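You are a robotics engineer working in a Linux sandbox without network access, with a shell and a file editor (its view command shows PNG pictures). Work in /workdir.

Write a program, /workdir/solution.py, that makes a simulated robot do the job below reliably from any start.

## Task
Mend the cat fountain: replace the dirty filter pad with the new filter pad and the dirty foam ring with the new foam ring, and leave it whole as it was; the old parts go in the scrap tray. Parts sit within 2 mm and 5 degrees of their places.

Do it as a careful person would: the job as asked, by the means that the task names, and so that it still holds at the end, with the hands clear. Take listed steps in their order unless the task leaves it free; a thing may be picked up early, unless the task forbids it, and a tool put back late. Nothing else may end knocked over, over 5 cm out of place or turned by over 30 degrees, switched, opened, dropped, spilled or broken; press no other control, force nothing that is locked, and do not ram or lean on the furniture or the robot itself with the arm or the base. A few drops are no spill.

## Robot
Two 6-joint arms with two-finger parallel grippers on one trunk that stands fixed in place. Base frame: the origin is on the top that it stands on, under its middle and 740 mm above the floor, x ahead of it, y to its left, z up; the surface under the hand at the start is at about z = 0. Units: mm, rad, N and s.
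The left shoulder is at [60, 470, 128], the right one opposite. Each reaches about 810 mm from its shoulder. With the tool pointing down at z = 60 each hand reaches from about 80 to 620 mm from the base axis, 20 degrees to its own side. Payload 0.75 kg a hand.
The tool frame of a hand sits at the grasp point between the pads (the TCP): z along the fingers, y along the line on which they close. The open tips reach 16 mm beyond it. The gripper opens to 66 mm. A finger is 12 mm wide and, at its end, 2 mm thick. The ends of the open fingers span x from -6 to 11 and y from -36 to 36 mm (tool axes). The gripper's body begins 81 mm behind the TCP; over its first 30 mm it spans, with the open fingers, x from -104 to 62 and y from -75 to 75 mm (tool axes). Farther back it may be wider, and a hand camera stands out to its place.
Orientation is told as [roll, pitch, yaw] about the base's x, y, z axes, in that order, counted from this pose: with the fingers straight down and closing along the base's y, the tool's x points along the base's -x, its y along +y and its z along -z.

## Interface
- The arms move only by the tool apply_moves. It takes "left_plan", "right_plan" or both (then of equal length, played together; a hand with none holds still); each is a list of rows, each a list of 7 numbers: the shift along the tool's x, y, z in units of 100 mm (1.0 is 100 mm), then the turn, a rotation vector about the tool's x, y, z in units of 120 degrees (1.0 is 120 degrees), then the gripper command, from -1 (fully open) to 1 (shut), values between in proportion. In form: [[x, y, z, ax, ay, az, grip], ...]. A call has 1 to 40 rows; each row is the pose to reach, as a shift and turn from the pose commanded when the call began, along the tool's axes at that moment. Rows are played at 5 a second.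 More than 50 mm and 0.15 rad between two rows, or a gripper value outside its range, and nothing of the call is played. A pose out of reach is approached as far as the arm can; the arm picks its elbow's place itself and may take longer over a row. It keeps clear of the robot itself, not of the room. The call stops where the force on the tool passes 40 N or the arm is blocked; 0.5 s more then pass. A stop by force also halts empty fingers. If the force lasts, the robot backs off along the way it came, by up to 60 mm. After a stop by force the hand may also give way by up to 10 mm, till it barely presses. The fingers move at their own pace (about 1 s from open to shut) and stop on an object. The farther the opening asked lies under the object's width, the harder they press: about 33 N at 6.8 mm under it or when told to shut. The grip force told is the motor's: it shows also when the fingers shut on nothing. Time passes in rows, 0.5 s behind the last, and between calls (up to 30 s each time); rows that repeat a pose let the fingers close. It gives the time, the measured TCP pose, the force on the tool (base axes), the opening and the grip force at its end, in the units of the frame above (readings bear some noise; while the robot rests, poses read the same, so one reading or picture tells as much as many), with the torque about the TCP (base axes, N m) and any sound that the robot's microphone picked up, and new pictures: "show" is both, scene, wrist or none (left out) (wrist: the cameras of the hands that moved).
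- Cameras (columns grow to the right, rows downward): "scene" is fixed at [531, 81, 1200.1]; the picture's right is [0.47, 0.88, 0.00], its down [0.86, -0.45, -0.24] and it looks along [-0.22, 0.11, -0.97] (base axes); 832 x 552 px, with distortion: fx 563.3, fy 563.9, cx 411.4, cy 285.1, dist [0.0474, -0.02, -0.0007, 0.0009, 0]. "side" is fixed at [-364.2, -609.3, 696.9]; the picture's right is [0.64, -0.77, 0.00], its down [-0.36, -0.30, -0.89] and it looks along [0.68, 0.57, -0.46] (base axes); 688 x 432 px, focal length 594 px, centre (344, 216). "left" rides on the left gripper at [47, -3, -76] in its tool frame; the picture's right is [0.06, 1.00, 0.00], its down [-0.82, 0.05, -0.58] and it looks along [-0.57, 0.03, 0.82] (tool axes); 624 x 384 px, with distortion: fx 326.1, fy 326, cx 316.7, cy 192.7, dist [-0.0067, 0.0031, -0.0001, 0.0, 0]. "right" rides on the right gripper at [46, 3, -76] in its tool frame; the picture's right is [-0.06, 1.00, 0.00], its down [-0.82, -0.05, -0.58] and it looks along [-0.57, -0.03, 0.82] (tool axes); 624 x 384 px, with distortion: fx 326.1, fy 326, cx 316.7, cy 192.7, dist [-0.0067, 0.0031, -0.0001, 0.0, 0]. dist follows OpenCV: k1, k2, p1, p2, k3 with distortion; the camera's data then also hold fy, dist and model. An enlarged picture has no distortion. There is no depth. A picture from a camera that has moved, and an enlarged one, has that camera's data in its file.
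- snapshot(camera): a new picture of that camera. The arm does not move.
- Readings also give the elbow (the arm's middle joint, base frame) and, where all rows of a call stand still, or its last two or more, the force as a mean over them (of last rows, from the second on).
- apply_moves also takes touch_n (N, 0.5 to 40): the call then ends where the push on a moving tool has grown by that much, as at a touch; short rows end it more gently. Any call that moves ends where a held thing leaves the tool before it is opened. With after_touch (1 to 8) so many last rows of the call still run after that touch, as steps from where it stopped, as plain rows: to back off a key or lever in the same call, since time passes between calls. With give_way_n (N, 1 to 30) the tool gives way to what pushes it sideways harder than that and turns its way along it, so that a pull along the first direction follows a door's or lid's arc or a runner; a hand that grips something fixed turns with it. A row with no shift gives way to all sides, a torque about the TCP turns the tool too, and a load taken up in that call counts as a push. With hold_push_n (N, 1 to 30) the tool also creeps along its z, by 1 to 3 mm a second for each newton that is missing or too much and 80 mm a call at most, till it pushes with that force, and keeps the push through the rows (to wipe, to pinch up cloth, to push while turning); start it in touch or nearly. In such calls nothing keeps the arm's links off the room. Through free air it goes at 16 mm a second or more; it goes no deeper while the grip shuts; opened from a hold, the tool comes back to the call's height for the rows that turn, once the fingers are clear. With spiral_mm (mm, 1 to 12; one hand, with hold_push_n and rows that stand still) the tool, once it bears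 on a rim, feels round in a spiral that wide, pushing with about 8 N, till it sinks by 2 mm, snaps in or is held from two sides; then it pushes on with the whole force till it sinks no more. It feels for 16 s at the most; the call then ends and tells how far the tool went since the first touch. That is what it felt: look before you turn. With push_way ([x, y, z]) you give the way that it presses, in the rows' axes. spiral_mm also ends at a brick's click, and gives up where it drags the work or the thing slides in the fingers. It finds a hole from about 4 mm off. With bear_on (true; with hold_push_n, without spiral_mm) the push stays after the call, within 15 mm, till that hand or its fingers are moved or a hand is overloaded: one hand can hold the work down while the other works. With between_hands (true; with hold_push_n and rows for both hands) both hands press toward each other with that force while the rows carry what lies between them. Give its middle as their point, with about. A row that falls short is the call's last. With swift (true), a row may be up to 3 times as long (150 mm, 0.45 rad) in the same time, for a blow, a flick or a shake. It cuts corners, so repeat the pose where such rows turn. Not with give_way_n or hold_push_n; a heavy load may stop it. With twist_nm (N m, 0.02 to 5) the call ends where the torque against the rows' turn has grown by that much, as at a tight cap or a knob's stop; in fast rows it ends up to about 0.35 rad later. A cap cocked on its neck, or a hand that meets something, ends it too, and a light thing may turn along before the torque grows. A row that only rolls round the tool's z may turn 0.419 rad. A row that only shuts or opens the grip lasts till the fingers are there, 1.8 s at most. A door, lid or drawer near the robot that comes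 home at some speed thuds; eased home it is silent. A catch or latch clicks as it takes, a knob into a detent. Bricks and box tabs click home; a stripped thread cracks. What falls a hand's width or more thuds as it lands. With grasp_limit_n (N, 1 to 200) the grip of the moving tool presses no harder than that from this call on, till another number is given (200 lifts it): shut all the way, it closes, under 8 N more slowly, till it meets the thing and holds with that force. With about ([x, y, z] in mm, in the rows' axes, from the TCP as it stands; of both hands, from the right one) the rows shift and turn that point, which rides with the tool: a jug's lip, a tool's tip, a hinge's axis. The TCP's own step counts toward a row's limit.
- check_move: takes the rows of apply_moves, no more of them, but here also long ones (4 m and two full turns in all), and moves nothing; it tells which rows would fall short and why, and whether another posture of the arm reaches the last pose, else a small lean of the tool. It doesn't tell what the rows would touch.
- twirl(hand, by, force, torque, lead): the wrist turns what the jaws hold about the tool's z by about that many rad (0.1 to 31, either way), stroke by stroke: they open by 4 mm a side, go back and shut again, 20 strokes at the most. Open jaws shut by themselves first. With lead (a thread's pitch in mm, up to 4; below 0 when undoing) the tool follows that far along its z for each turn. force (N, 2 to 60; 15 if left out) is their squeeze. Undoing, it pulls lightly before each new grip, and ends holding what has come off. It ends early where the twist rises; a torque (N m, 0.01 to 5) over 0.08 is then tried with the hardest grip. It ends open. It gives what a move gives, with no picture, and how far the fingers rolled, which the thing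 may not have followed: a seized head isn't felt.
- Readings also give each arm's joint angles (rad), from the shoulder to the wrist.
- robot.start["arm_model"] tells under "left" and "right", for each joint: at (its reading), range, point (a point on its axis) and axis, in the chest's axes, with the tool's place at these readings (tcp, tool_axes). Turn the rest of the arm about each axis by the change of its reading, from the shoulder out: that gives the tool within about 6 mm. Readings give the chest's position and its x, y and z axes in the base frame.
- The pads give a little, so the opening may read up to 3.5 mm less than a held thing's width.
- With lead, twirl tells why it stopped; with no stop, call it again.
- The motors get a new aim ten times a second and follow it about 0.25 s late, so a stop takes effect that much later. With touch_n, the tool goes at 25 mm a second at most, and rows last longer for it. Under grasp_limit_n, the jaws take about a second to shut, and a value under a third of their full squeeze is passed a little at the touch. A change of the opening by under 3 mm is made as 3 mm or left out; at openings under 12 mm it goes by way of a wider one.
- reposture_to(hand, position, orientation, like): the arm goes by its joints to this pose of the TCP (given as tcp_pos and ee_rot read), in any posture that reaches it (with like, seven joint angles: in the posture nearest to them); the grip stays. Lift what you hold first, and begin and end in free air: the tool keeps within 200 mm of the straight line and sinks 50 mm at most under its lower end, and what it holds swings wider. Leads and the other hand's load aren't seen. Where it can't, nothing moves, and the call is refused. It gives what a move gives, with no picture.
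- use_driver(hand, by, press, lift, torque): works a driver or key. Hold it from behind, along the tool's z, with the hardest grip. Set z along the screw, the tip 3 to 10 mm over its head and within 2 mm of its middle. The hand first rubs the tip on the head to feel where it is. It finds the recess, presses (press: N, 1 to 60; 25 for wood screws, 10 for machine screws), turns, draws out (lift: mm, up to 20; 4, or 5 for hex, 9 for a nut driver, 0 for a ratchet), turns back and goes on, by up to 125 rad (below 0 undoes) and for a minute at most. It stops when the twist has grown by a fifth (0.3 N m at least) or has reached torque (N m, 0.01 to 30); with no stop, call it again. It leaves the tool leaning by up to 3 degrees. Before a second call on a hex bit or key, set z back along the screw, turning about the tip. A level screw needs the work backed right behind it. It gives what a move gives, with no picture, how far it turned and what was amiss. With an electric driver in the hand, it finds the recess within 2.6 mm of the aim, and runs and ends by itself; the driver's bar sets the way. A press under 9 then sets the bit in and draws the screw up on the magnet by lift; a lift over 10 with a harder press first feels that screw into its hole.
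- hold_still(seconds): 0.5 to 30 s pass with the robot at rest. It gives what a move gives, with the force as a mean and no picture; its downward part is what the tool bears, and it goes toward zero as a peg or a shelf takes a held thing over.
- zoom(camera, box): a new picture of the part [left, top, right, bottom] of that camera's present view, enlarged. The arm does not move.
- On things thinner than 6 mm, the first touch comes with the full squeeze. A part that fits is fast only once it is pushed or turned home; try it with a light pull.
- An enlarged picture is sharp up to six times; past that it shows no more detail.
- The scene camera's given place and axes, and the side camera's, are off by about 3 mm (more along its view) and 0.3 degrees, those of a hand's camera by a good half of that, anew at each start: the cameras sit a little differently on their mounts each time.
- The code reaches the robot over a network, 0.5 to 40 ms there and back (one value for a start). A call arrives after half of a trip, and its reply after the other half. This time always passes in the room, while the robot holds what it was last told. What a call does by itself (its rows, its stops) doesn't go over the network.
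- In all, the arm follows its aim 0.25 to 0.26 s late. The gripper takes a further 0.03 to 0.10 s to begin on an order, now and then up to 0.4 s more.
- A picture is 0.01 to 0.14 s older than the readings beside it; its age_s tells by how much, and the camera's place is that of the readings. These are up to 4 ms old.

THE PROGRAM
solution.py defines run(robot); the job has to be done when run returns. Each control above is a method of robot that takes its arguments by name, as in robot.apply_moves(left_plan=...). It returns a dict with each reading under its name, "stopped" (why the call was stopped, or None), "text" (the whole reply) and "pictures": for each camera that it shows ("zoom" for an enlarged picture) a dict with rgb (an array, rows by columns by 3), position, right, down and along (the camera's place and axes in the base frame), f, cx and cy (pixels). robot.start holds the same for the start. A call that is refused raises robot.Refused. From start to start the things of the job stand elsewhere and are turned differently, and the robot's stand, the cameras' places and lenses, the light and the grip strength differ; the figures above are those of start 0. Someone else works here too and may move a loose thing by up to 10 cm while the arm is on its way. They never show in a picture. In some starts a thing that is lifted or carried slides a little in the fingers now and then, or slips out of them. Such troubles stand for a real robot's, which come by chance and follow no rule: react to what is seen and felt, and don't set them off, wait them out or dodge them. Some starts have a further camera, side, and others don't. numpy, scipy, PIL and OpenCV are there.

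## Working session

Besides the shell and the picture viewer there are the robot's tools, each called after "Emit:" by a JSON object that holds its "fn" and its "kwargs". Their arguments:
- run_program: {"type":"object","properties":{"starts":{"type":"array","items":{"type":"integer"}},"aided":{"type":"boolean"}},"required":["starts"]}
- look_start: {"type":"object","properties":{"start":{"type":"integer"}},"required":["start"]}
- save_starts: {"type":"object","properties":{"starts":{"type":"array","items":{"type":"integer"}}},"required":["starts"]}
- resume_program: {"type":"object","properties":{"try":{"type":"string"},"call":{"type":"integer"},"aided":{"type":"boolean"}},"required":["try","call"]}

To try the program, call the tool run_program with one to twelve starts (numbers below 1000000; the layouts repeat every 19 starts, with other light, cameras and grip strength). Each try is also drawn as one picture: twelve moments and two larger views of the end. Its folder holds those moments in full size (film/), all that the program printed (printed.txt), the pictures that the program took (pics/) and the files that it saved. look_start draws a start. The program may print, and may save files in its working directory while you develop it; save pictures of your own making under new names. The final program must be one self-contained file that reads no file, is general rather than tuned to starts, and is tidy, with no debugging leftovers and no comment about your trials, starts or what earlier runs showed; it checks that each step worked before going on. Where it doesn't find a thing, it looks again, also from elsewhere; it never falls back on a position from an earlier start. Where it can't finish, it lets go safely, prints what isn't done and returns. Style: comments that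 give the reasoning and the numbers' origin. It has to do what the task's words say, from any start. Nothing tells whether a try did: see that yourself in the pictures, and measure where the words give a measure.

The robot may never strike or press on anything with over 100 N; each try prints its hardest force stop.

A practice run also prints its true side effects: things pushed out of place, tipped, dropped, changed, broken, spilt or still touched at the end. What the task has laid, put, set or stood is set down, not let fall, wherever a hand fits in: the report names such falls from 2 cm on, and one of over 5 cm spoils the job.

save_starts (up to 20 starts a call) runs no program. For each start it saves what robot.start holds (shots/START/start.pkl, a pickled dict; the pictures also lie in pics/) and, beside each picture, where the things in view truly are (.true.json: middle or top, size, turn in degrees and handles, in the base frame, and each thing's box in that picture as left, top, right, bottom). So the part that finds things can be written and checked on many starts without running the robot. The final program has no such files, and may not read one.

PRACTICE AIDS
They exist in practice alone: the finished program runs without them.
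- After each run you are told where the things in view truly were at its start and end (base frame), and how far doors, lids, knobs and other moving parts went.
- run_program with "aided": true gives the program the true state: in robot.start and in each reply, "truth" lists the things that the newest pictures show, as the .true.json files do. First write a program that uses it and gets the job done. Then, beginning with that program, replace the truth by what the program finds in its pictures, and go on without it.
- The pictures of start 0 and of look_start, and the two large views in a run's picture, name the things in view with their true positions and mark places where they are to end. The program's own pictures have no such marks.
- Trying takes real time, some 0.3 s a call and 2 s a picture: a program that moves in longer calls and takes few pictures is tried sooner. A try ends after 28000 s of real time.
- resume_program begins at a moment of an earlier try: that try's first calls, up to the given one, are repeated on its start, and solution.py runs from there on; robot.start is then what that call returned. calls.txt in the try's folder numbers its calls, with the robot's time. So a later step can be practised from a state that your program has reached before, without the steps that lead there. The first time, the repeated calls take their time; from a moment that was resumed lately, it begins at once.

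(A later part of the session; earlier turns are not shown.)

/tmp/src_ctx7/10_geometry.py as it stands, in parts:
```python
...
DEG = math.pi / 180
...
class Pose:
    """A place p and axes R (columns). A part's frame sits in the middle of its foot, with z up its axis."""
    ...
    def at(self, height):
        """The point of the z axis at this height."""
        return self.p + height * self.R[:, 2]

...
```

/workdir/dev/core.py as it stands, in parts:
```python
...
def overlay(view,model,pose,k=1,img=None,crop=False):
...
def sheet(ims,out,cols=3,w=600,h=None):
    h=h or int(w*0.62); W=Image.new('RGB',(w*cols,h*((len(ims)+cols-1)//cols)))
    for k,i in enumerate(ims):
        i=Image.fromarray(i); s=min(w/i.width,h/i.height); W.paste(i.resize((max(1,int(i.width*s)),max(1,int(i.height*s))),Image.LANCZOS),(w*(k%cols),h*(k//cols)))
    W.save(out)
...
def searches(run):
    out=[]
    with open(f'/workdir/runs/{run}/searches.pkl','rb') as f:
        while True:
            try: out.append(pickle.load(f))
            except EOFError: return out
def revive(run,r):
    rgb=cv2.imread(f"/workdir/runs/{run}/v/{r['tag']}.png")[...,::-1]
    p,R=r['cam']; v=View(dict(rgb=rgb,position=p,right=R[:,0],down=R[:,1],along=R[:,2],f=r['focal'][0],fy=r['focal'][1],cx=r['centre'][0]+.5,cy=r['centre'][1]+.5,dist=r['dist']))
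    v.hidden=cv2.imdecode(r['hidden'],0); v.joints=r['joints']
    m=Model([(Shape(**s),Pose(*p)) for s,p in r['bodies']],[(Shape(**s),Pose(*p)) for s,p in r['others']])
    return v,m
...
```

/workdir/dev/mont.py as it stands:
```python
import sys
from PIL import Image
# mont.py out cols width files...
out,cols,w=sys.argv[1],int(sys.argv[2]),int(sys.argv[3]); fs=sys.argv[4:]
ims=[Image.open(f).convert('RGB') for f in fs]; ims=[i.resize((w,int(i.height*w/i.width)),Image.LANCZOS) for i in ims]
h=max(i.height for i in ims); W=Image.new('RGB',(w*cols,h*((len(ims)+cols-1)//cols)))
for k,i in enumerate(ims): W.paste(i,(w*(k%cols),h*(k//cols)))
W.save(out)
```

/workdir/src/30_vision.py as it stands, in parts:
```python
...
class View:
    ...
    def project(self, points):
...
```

Emit:
{"fn": "run_program", "kwargs": {"starts": [30,31,32,33,34,35], "aided": true}}

```text
start 30: the program ran to its end; ended at 734 s after 514 calls; force stops 0; side effects: none; picture: runs/036_start30/film.png
truly, at the start (base frame, mm): cat fountain bowl middle [251.0, 158.0, 69.0], turned -73.0 degrees; foam ring middle [412.0, 284.0, 13.0], turned -31.0 degrees; filter pad middle [293.0, 468.0, 11.0], turned 32.0 degrees; steel dome middle [251.0, 158.0, 98.0], turned -73.0 degrees; flower spout middle [251.0, 158.0, 139.0], turned -73.0 degrees; scrap tray top [440.0, -120.0, 4.0], turned -90.0 degrees; leaflet middle [590.0, 307.0, 133.0], turned -86.0 degrees
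truly, at the end (base frame, mm): cat fountain bowl middle [251.0, 158.0, 69.0], turned -73.0 degrees; foam ring middle [412.0, 284.0, 13.0], turned -31.0 degrees; filter pad middle [293.0, 468.0, 11.0], turned 32.0 degrees; steel dome middle [251.0, 158.0, 98.0], turned -73.0 degrees; flower spout middle [400.0, 166.0, 17.0], turned -117.0 degrees; scrap tray top [440.0, -120.0, 4.0], turned -90.0 degrees; leaflet middle [590.0, 307.0, 133.0], turned -86.0 degrees; scrap tray middle [440.0, -120.0, 15.0], turned -90.0 degrees
parkinstall found ([100.0, 216.0, 19.0], 50) true [103.0, 219.0, 19.0] 52
parkinstall found ([248.0, 154.0, 138.0], 0) true [251.0, 158.0, 139.0] 0
parkinstall miss False true [400.0, 166.0, 17.0] 180
 found ([397.0, 162.0, 1.0], 4) true [400.0, 166.0, 17.0] 180
 DEAD the left arm has no way there
calls 514 time 734 cpu 874

start 31: the program ran to its end; ended at 263 s after 185 calls; force stops 0; side effects: none; picture: runs/036_start31/film.png
truly, at the start (base frame, mm): cat fountain bowl middle [111.0, 142.0, 69.0], turned -90.0 degrees; foam ring middle [296.0, 122.0, 13.0], turned 169.0 degrees; filter pad middle [225.0, 388.0, 11.0], turned -109.0 degrees; steel dome middle [111.0, 142.0, 98.0], turned -90.0 degrees; flower spout middle [111.0, 142.0, 139.0], turned -90.0 degrees; scrap tray top [340.0, -120.0, 4.0], turned -90.0 degrees; leaflet middle [486.0, 259.0, 133.0], turned -91.0 degrees
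truly, at the end (base frame, mm): cat fountain bowl middle [111.0, 142.0, 69.0], turned -90.0 degrees; foam ring middle [296.0, 122.0, 13.0], turned 169.0 degrees; filter pad middle [225.0, 388.0, 11.0], turned -109.0 degrees; steel dome middle [110.0, 142.0, 98.0], turned -90.0 degrees; flower spout middle [27.0, 209.0, 19.0], turned -88.0 degrees; scrap tray top [340.0, -120.0, 4.0], turned -90.0 degrees; leaflet middle [486.0, 259.0, 133.0], turned -91.0 degrees
parkinstall found ([16.0, 208.0, 17.0], 44) true [27.0, 209.0, 19.0] 52
 DEAD the left arm has no way there
calls 185 time 263 cpu 388

start 32: the program ran to its end; ended at 450 s after 329 calls; force stops 0; side effects: none; picture: runs/036_start32/film.png
truly, at the start (base frame, mm): cat fountain bowl middle [194.0, 215.0, 69.0], turned -79.0 degrees; foam ring middle [444.0, 179.0, 13.0], turned -128.0 degrees; filter pad middle [344.0, 414.0, 11.0], turned 89.0 degrees; steel dome middle [194.0, 215.0, 98.0], turned -79.0 degrees; flower spout middle [194.0, 215.0, 139.0], turned -79.0 degrees; scrap tray top [440.0, -120.0, 4.0], turned -90.0 degrees
truly, at the end (base frame, mm): cat fountain bowl middle [194.0, 215.0, 69.0], turned -79.0 degrees; foam ring middle [444.0, 179.0, 13.0], turned -128.0 degrees; filter pad middle [344.0, 414.0, 11.0], turned 89.0 degrees; steel dome middle [194.0, 215.0, 98.0], turned -79.0 degrees; flower spout middle [359.0, 262.0, 17.0], turned -85.0 degrees; scrap tray top [440.0, -120.0, 4.0], turned -90.0 degrees; leaflet middle [597.0, 257.0, 133.0], turned -90.0 degrees; scrap tray middle [440.0, -120.0, 15.0], turned -90.0 degrees
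parkinstall found ([189.0, 218.0, 139.0], 0) true [194.0, 214.0, 139.0] 0
parkinstall miss False true [359.0, 262.0, 17.0] 180
 found ([355.0, 265.0, 0.0], 5) true [359.0, 262.0, 17.0] 180
 DEAD the left arm has no way there
calls 329 time 450 cpu 605

start 33: the program ran to its end; ended at 857 s after 580 calls; force stops 0; side effects: none; picture: runs/036_start33/film.png
truly, at the start (base frame, mm): cat fountain bowl middle [185.0, 95.0, 69.0], turned -90.0 degrees; foam ring middle [213.0, 261.0, 13.0], turned -168.0 degrees; filter pad middle [283.0, 533.0, 11.0], turned 51.0 degrees; steel dome middle [185.0, 95.0, 98.0], turned -90.0 degrees; flower spout middle [185.0, 95.0, 139.0], turned -90.0 degrees; scrap tray top [390.0, -120.0, 4.0], turned -90.0 degrees; leaflet middle [540.0, 243.0, 133.0], turned -91.0 degrees
truly, at the end (base frame, mm): cat fountain bowl middle [185.0, 95.0, 69.0], turned -90.0 degrees; foam ring middle [213.0, 261.0, 13.0], turned -168.0 degrees; filter pad middle [283.0, 533.0, 11.0], turned 51.0 degrees; steel dome middle [185.0, 95.0, 98.0], turned -90.0 degrees; flower spout middle [396.0, 154.0, 19.0], turned -40.0 degrees; scrap tray top [393.0, -124.0, 4.0], turned -90.0 degrees; leaflet middle [540.0, 243.0, 133.0], turned -91.0 degrees
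parkinstall found ([370.0, 21.0, 6.0], 56) true [281.0, 172.0, 19.0] 52
 found ([285.0, 174.0, 15.0], 43) true [281.0, 172.0, 19.0] 52
parkinstall found ([351.0, 150.0, 14.0], 43) true [346.0, 148.0, 19.0] 52
parkinstall found ([281.0, -13.0, 88.0], 115) true [396.0, 154.0, 19.0] 52
 DEAD the left arm has no way there
calls 580 time 857 cpu 1321

start 34: the program ran to its end; ended at 536 s after 406 calls; force stops 0; side effects: none; picture: runs/036_start34/film.png
truly, at the start (base frame, mm): cat fountain bowl middle [204.0, 108.0, 69.0], turned -132.0 degrees; foam ring middle [283.0, 321.0, 13.0], turned 37.0 degrees; filter pad middle [266.0, 460.0, 11.0], turned -15.0 degrees; steel dome middle [204.0, 108.0, 98.0], turned -132.0 degrees; flower spout middle [204.0, 108.0, 139.0], turned -132.0 degrees; scrap tray top [440.0, -120.0, 4.0], turned -90.0 degrees; leaflet middle [568.0, 251.0, 133.0], turned -89.0 degrees
truly, at the end (base frame, mm): cat fountain bowl middle [204.0, 108.0, 69.0], turned -132.0 degrees; foam ring middle [283.0, 321.0, 13.0], turned 37.0 degrees; filter pad middle [266.0, 460.0, 11.0], turned -15.0 degrees; steel dome middle [204.0, 108.0, 98.0], turned -132.0 degrees; flower spout middle [421.0, 169.0, 19.0], turned -87.0 degrees; scrap tray top [440.0, -120.0, 4.0], turned -90.0 degrees; leaflet middle [568.0, 251.0, 133.0], turned -89.0 degrees
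parkinstall found ([324.0, 127.0, 16.0], 6) true [321.0, 124.0, 17.0] 0
parkinstall found ([150.0, 154.0, 30.0], 102) true [421.0, 169.0, 19.0] 52
 DEAD the left arm has no way there
calls 406 time 536 cpu 375

start 35: the program ran to its end; ended at 506 s after 401 calls; force stops 0; side effects: none; picture: runs/036_start35/film.png
truly, at the start (base frame, mm): cat fountain bowl middle [185.0, 147.0, 69.0], turned -128.0 degrees; foam ring middle [340.0, 348.0, 13.0], turned 113.0 degrees; filter pad middle [401.0, 580.0, 11.0], turned 166.0 degrees; steel dome middle [185.0, 147.0, 98.0], turned -128.0 degrees; flower spout middle [185.0, 147.0, 139.0], turned -128.0 degrees; scrap tray top [440.0, -120.0, 4.0], turned -90.0 degrees; leaflet middle [604.0, 230.0, 133.0], turned -90.0 degrees
truly, at the end (base frame, mm): cat fountain bowl middle [185.0, 147.0, 69.0], turned -128.0 degrees; foam ring middle [340.0, 348.0, 13.0], turned 113.0 degrees; filter pad middle [401.0, 580.0, 11.0], turned 166.0 degrees; steel dome middle [185.0, 147.0, 98.0], turned -128.0 degrees; flower spout middle [325.0, 126.0, 17.0], turned -71.0 degrees; scrap tray top [440.0, -120.0, 4.0], turned -90.0 degrees; scrap tray middle [440.0, -120.0, 15.0], turned -90.0 degrees; leaflet middle [604.0, 230.0, 133.0], turned -90.0 degrees
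parkinstall found ([304.0, 137.0, 17.0], 2) true [308.0, 142.0, 17.0] 0
parkinstall found ([322.0, 120.0, 1.0], 8) true [325.0, 126.0, 17.0] 180
 DEAD the left arm has no way there
calls 401 time 506 cpu 359
```

```bash
cd /workdir; for s in 30 31 32 33 34 35; do echo "== $s"; grep -n -E "trace|= (True|False).*tilt(52|180)|!! " runs/036_start$s/log.txt | sed -E 's/  */ /g' | cut -c1-150 | awk 'NR<=14'; done | head -100
```

```text
== 30
208: 133 179.2 13s !! along Setback the left arm was stopped: injected slip
209: 133 179.2 13s !! thread Setback the left arm was stopped: injected slip
210: 133 179.2 13s !! install Setback the left arm was stopped: injected slip
215: 138 181.9 13s !! check_grip Setback the flower spout has slipped out
216: 138 181.9 13s !! recover Setback the flower spout has slipped out
220: 140 181.9 13s trace flower spout
230: 153 200.2 13s trace (v034,v035,v036) flower spout [125.1 178.91 80.74]
515: 153 200.2 275s = True <[101.39 203.16 8.93] tilt50.3 yaw-107.7> true[103. 219. 19.] foot-19.0 tilt52 yaw171.0
534: 161 240.3 276s = True <[101.41 203.44 7.73] tilt51.9 yaw-107.3> true[103. 219. 19.] foot-19.0 tilt52 yaw171.0
540: 166 245.4 276s = True <[101.42 203.21 8.72] tilt53.0 yaw-107.6> true[103. 219. 19.] foot-19.0 tilt52 yaw171.0
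558: 177 260.0 276s !! thread Setback the flower spout lies badly in the fingers
559: 177 260.0 276s !! install Setback the flower spout lies badly in the fingers
794: 316 448.2 281s !! along Setback the left arm was stopped: injected slip
795: 316 448.2 281s !! thread Setback the left arm was stopped: injected slip
== 31
202: 127 175.6 14s !! along Setback the left arm was stopped: injected slip
203: 127 175.6 14s !! thread Setback the left arm was stopped: injected slip
204: 127 175.6 14s !! install Setback the left arm was stopped: injected slip
209: 132 178.3 14s !! check_grip Setback the flower spout has slipped out
210: 132 178.3 14s !! recover Setback the flower spout has slipped out
214: 134 178.3 14s trace flower spout
224: 147 194.4 14s trace (v034,v035,v036) flower spout [ 97.33 139.98 158.15]
484: 147 194.4 379s = True <[ 9.31 217.21 5.29] tilt44.5 yaw11.2> true[ 27. 209. 19.] foot-19.0 tilt52 yaw-88.0
503: 155 233.5 380s = False <[ 9.31 217.21 5.29] tilt44.5 yaw11.2> true[ 27. 209. 19.] foot-19.0 tilt52 yaw-88.0
509: 155 233.5 382s = False <[ 9.31 217.21 5.29] tilt44.5 yaw11.2> true[ 27. 209. 19.] foot-19.0 tilt52 yaw-88.0
520: 163 244.2 385s = False <[ 9.31 217.21 5.29] tilt44.5 yaw11.2> true[ 27. 209. 19.] foot-19.0 tilt52 yaw-88.0
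528: 167 251.0 386s = False <[ 9.31 217.21 5.29] tilt44.5 yaw11.2> true[ 27. 209. 19.] foot-19.0 tilt52 yaw-88.0
534: 171 256.3 387s = True <[540.21 351.19 0. ] tilt0.0 yaw2.6> true[ 27. 209. 19.] foot-19.0 tilt52 yaw-88.0
536: 172 258.2 387s !! locate NoWay the left arm has no way there
== 32
202: 127 168.7 15s !! along Setback the left arm was stopped: injected slip
203: 127 168.7 15s !! thread Setback the left arm was stopped: injected slip
204: 127 168.7 15s !! install Setback the left arm was stopped: injected slip
209: 132 171.8 15s !! check_grip Setback the flower spout has slipped out
210: 132 171.8 15s !! recover Setback the flower spout has slipped out
214: 134 171.8 15s trace flower spout
224: 147 188.0 15s trace (v034,v035,v036) flower spout [189.13 218.2 147.05]
383: 219 286.4 23s !! along Setback the left arm was stopped: injected slip
384: 219 286.4 23s !! thread Setback the left arm was stopped: injected slip
385: 219 286.4 23s !! install Setback the left arm was stopped: injected slip
390: 224 289.1 23s !! check_grip Setback the flower spout has slipped out
391: 224 289.1 23s !! recover Setback the flower spout has slipped out
395: 226 289.1 23s trace flower spout
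405: 239 305.2 23s trace (v050,v051,v052) flower spout [190.56 219.6 157.2 ]
== 33
206: 131 175.9 16s !! along Setback the left arm was stopped: injected slip
207: 131 175.9 16s !! thread Setback the left arm was stopped: injected slip
208: 131 175.9 16s !! install Setback the left arm was stopped: injected slip
213: 136 178.6 16s !! check_grip Setback the flower spout has slipped out
214: 136 178.6 16s !! recover Setback the flower spout has slipped out
218: 138 178.6 16s trace flower spout
228: 151 194.8 16s trace (v034,v035,v036) flower spout [221.72 102.39 149.48]
523: 151 194.8 372s = True <[370.22 34.56 -3.67] tilt55.8 yaw-11.4> true[281. 172. 19.] foot-19.0 tilt52 yaw-89.0
542: 159 234.4 372s = True <[359.11 39.69 3.39] tilt59.4 yaw-1.5> true[281. 172. 19.] foot-19.0 tilt52 yaw-89.0
548: 164 239.6 373s = True <[348.06 30.25 7.72] tilt58.1 yaw-2.6> true[281. 172. 19.] foot-19.0 tilt52 yaw-89.0
564: 176 256.3 373s !! pick Setback the fingers did not get down beside the flower spout
565: 176 256.3 373s !! fetch Setback the fingers did not get down beside the flower spout
566: 176 256.3 373s !! install Setback the fingers did not get down beside the flower spout
581: 183 262.8 373s = True <[357.18 39.42 8.6 ] tilt61.8 yaw5.6> true[281. 172. 19.] foot-19.0 tilt52 yaw-89.0
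== 34
203: 129 169.7 12s !! pick Setback the fingers did not close on the flower spout
204: 129 169.7 12s !! fetch Setback the fingers did not close on the flower spout
205: 129 169.7 12s !! install Setback the fingers did not close on the flower spout
259: 163 210.5 15s !! along Setback the left arm was stopped: injected slip
260: 163 210.5 15s !! thread Setback the left arm was stopped: injected slip
261: 163 210.5 15s !! install Setback the left arm was stopped: injected slip
266: 168 213.6 15s !! check_grip Setback the flower spout has slipped out
267: 168 213.6 15s !! recover Setback the flower spout has slipped out
271: 170 213.6 15s trace flower spout
281: 183 230.2 15s trace (v037,v038,v039) flower spout [242.94 112.95 155.59]
359: 212 268.0 20s !! thread Setback the flower spout lies badly in the fingers
360: 212 268.0 20s !! install Setback the flower spout lies badly in the fingers
590: 345 429.3 25s !! along Setback the left arm was stopped: injected slip
591: 345 429.3 25s !! thread Setback the left arm was stopped: injected slip
== 35
207: 132 177.8 16s !! along Setback the left arm was stopped: injected slip
208: 132 177.8 16s !! thread Setback the left arm was stopped: injected slip
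209: 132 177.8 16s !! install Setback the left arm was stopped: injected slip
214: 137 180.5 16s !! check_grip Setback the flower spout has slipped out
215: 137 180.5 16s !! recover Setback the flower spout has slipped out
219: 139 180.5 16s trace flower spout
229: 152 196.8 16s trace (v034,v035,v036) flower spout [251.07 137.26 117.96]
301: 175 226.8 20s !! thread Setback the flower spout lies badly in the fingers
302: 175 226.8 20s !! install Setback the flower spout lies badly in the fingers
322: 185 235.1 21s !! thread Setback the flower spout lies badly in the fingers
323: 185 235.1 21s !! install Setback the flower spout lies badly in the fingers
564: 324 402.9 26s !! along Setback the left arm was stopped: injected slip
565: 324 402.9 26s !! thread Setback the left arm was stopped: injected slip
566: 324 402.9 26s !! install Setback the left arm was stopped: injected slip
```

```bash
cd /workdir; python3 dev/mont.py /tmp/m.png 3 620 runs/036_start33/v/v034.png runs/036_start33/v/v035.png runs/036_start33/v/v036.png runs/036_start32/v/v050.png runs/036_start32/v/v051.png runs/036_start32/v/v052.png runs/036_start31/v/v034.png runs/036_start31/v/v035.png runs/036_start31/v/v036.png; nproc; uptime
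```

```text
2
 13:13:52 up  8:57,  0 users,  load average: 0.08, 0.21, 0.97
```

View /tmp/m.png

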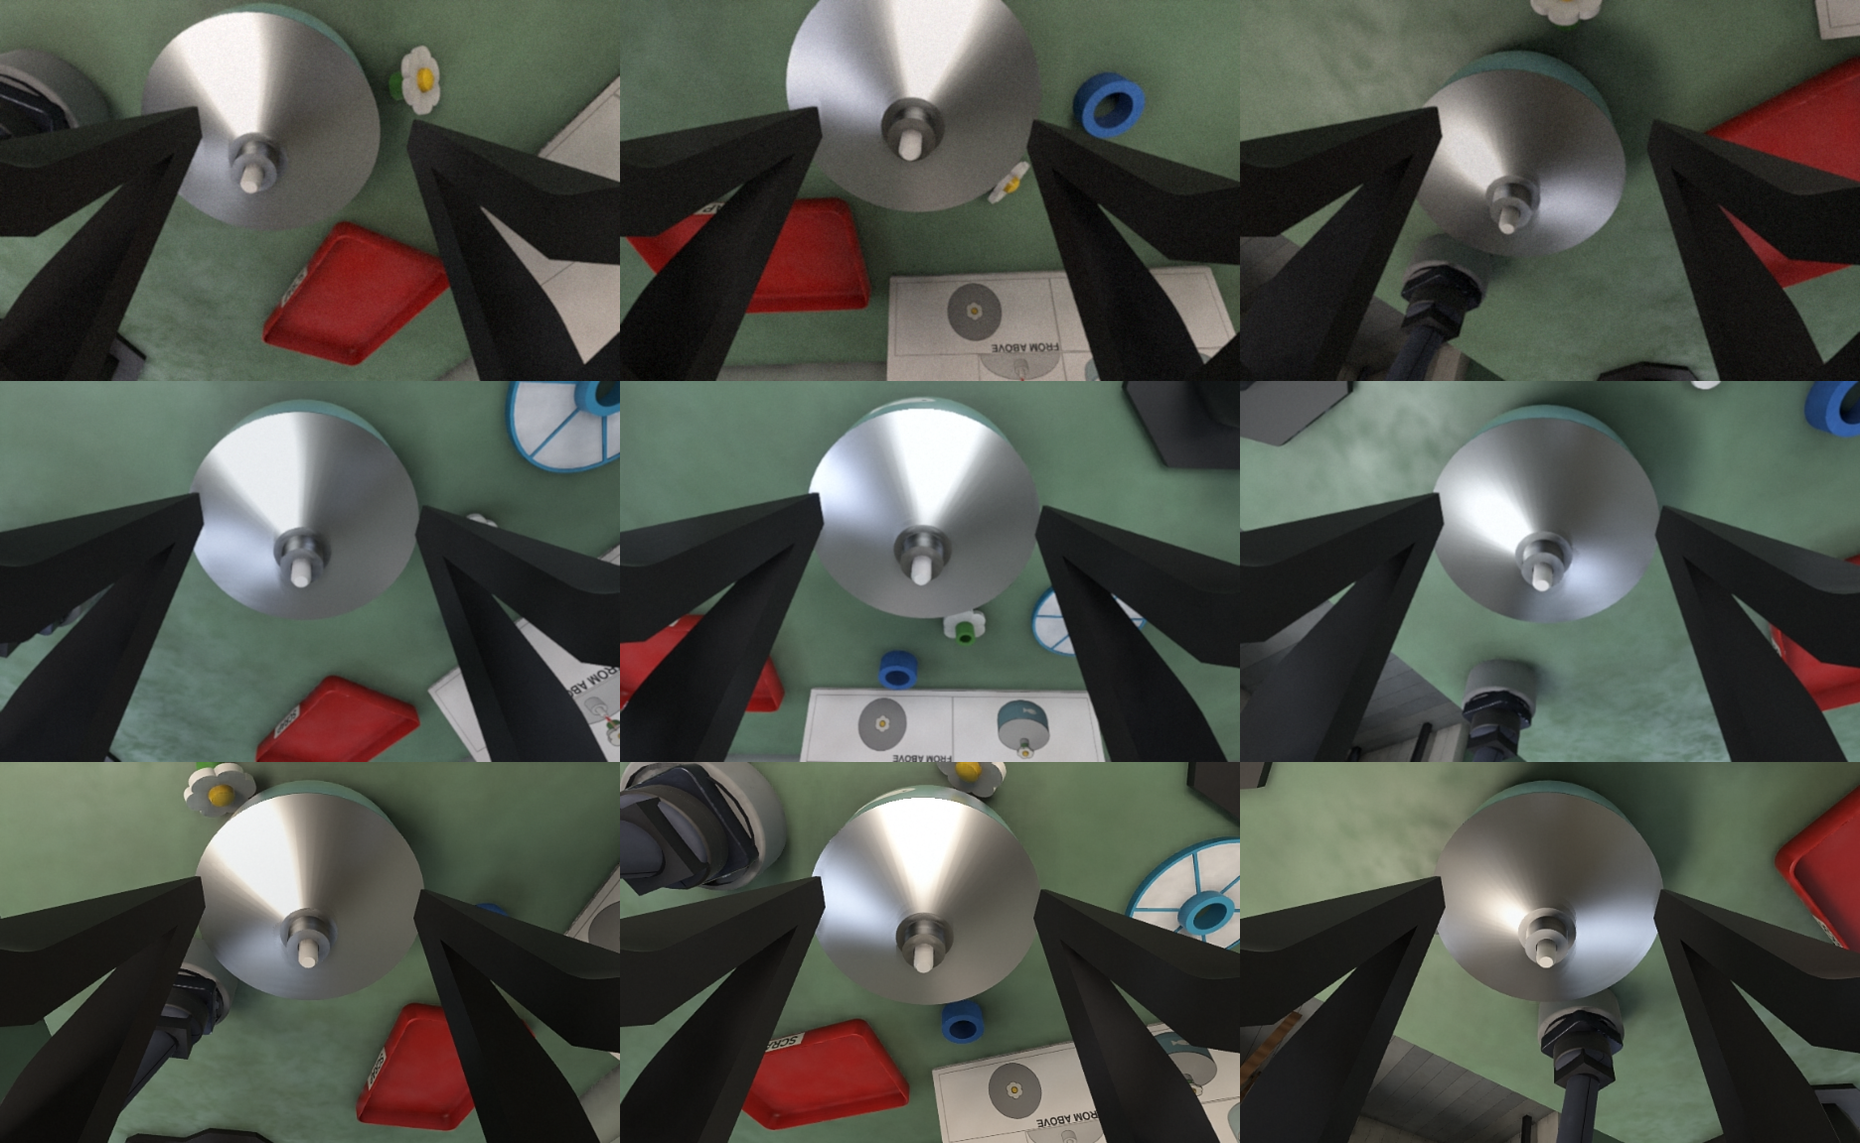

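```bash
cd /workdir; dev/lg 036_start30 153 170 'SYNC|along' | tail -22 | cut -c1-150; dev/lg 036_start32 239 330 'SYNC|along|search' | head -40 | cut -c1-150; ls runs/036_start32 runs/036_start30/v | tr '\n' ' '
```

```text
153 GAUGE [] <H[109.26 211.83 33.57] lean19.9 yaw12> dz -0.08
153 = True <[101.39 203.16 8.93] tilt50.3 yaw-107.7> true[103. 219. 19.] foot-19.0 tilt52 yaw171.0
153 install flower spout
153 rest right
153 locate left fountain
157 sight left fountain 20 v037
157 search v037 [<[248.52 154.33 1.18] tilt0.1 yaw17.1> share0.90 n244] d [-0.09 0.26 1.18]
157 add True [<[248.52 154.27 74.75] tilt0.1 yaw17.1> share0.92 n208] label22 cost12 n15 place[248.68 154.]
157 = True <[248.68 154. 0.] tilt0.0 yaw17.1> true[251. 158. 69.] foot0.0 tilt0 yaw-73.0
157 fetch left flower spout .
157 take_over left flower spout
157 rest right
157 pick left flower spout .
157 locate left flower spout
161 sight left flower spout 20 v038
161 search v038 [<[101.41 203.44 7.73] tilt51.9 yaw-107.3> share0.90 n123] d [0.02 0.28 -1.2]
161 = True <[101.41 203.44 7.73] tilt51.9 yaw-107.3> true[103. 219. 19.] foot-19.0 tilt52 yaw171.0
162 set_fingers (74.0,) -> 66.0 gf0.2
165 sight left flower spout
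166 search v039 [<[101.42 203.21 8.72] tilt53.0 yaw-107.6> share0.90 n94] d [0.01 -0.23 0.98]
166 = True <[101.42 203.21 8.72] tilt53.0 yaw-107.6> true[103. 219. 19.] foot-19.0 tilt52 yaw171.0
166 lower left <H[98.08 222.33 30.71] lean25.2 yaw-97> [0. 0. 1.]
239 trace (v050,v051,v052) flower spout [190.56 219.6 157.2]
239 GAUGE [] <[282.01 261.92 53.24] tilt12.4 yaw1.6> dz 2.89
239 GAUGE [] <[282.09 262.11 53.35] tilt12.4 yaw2.1> dz 0.11
239 GAUGE [] <[282.13 254.19 49.13] tilt16.6 yaw40.3> dz 0.0
239 GAUGE [] <[282.13 254.19 49.13] tilt16.6 yaw40.3> dz 0.0
239 GAUGE [] <[250.31 225.27 62.92] tilt58.0 yaw-18.1> dz -17.23
239 GAUGE [] <[249.9 225.88 62.52] tilt56.7 yaw-16.5> dz -0.4
239 GAUGE [] <[141.07 252.47 126.48] tilt90.0 yaw31.3> dz 0.88
239 GAUGE [] <[141.01 252.59 126.4] tilt89.9 yaw31.3> dz -0.07
239 GAUGE [] <H[188.7 278.03 114.99] lean90.0 yaw58> dz 0.43
239 GAUGE [] <H[188.6 278.27 114.9] lean89.9 yaw58> dz -0.09
239 GAUGE [] <H[167.68 160.8 28.16] lean89.6 yaw129> dz -0.23
239 GAUGE [] <H[167.73 160.76 28.16] lean89.6 yaw129> dz -0.0
239 GAUGE [] <[131.5 214.43 120.01] tilt74.6 yaw43.9> dz -1.11
239 GAUGE [] <[131.19 214.63 119.85] tilt74.6 yaw43.8> dz -0.16
239 GAUGE [] <[147.49 250.13 6.26] tilt88.6 yaw121.6> dz 0.02
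239 GAUGE [] <[147.49 250.13 6.26] tilt88.6 yaw121.6> dz 0.0
239 GAUGE [] <[173.06 101.25 0.24] tilt55.7 yaw41.3> dz 0.18
239 GAUGE [] <[172.84 101.29 0.27] tilt55.7 yaw41.2> dz 0.03
239 GAUGE [] <[206.1 114.76 9.04] tilt53.9 yaw40.5> dz 0.0
239 GAUGE [] <[205.54 114.79 9.11] tilt53.5 yaw40.2> dz 0.08
239 GAUGE [] <[249.22 206.58 23.49] tilt88.2 yaw-3.6> dz 0.0
239 GAUGE [] <[249.22 206.58 23.49] tilt88.2 yaw-3.6> dz 0.0
239 = False None true[359. 262. 17.] foot0.0 tilt180 yaw-85.0
239 rest left
242 rest right
255 rest right
256 set_fingers (66.0,) -> 65.5 gf0.1
268 trace (v066,v067,v068) flower spout [346.03 255.29 7.4]
268 GAUGE [] <[356.38 264.03 -16.05] tilt4.6 yaw4.6> dz -1.28
268 GAUGE [] <[356.62 263.87 -16.18] tilt5.2 yaw4.5> dz -0.13
268 GAUGE [] <[356.46 263.92 -16.16] tilt4.8 yaw4.7> dz -1.34
268 GAUGE [] <[356.68 263.83 -16.21] tilt5.3 yaw4.5> dz -0.05
268 GAUGE [] <[356.13 264.34 -16.04] tilt3.7 yaw4.6> dz -5.07
268 GAUGE [] <[356.48 264.04 -16.14] tilt4.7 yaw4.6> dz -0.11
268 GAUGE [] <[356.21 264.06 -16.09] tilt4.2 yaw4.6> dz -4.43
268 GAUGE [] <[356.53 263.92 -16.16] tilt4.9 yaw4.6> dz -0.07
268 GAUGE [] <[356.14 264.05 -16.06] tilt4.1 yaw4.7> dz -5.17
268 GAUGE [] <[356.5 263.94 -16.12] tilt4.9 yaw4.6> dz -0.06
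268 GAUGE [] <[356.13 264.19 -16.08] tilt3.9 yaw4.6> dz -5.72
runs/036_start30/v: v004.png v005.png v007.png v008.png v009.png v010.png v011.png v012.png v013.png v014.png v015.png v016.png v017.png v018.png v023.png v024.png v025.png v027.png v028.png v029.png v030.png v031.png v032.png v034.png v035.png v036.png v037.png v038.png v039.png v040.png v041.png v042.png v044.png v045.png v046.png v047.png v048.png v050.png v051.png v052.png v053.png v054.png v055.png v056.png v058.png v059.png v060.png v061.png v062.png v063.png v065.png v066.png v067.png v068.png v069.png v070.png v071.png v072.png v074.png v075.png v076.png v077.png v078.png v079.png v081.png v082.png v083.png v085.png v086.png v087.png v088.png v089.png v090.png v091.png v092.png v093.png v094.png v095.png v096.png v097.png v098.png v099.png v100.png v101.png v102.png v103.png v104.png v105.png v106.png v107.png v108.png  runs/036_start32: calls.txt ck film film.png joints.pkl log.txt pics printed.txt rec1_left.png rec1_scene.png rec2_left.png rec2_scene.png rec3_left.png rec3_scene.png rec4_left.png rec4_scene.png rec5_left.png rec5_scene.png searches.pkl solution.py v 
```

```bash
cd /workdir; cat > /tmp/a.py <<'E'
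exec(open('/workdir/dev/core.py').read())
ims=[]
def crop(run,tag,pose=None,h=60):
    S=[r for r in searches(run) if r['tag']==tag]; r=max(S,key=lambda r:r['share']**2*r['count']); v,m=revive(run,r); p=pose or Pose(*r['pose'])
    c=v.project(p.at(17)); k=5
    big=cv2.resize(v.rgb,None,fx=k,fy=k,interpolation=cv2.INTER_CUBIC); o=overlay(v,m,p,k,big.copy())
    a=np.maximum((c-h)*k,0).astype(int); b=((c+h)*k).astype(int)
    ims.append(o[a[1]:b[1],a[0]:b[0]]); print(tag,r['share'],r['count'],p.p,p.tilt/DEG)
crop('036_start30','v038',h=80); crop('036_start30','v039',h=120); 
for t in ('v066','v067','v068'): crop('036_start32',t,h=45)
crop('036_start30','v034',h=45)
sheet(ims,'/tmp/m.png',3,520,520)
E
python3 /tmp/a.py
```

```text
v038 0.9044117647058824 123 [101.41 203.44   7.73] 51.88961978154688
v039 0.8952380952380953 94 [101.42 203.21   8.72] 52.998435921920695
v066 0.8913043478260869 123 [352.08 267.13  37.33] 174.11403856909237
v067 0.8686131386861314 119 [352.96 264.58  36.73] 175.90920607619913
v068 0.9064748201438849 126 [355.31 267.6   37.6 ] 174.59548491149062
v034 0.7720588235294118 105 [100.36 204.33   9.72] 45.340846256827525
```

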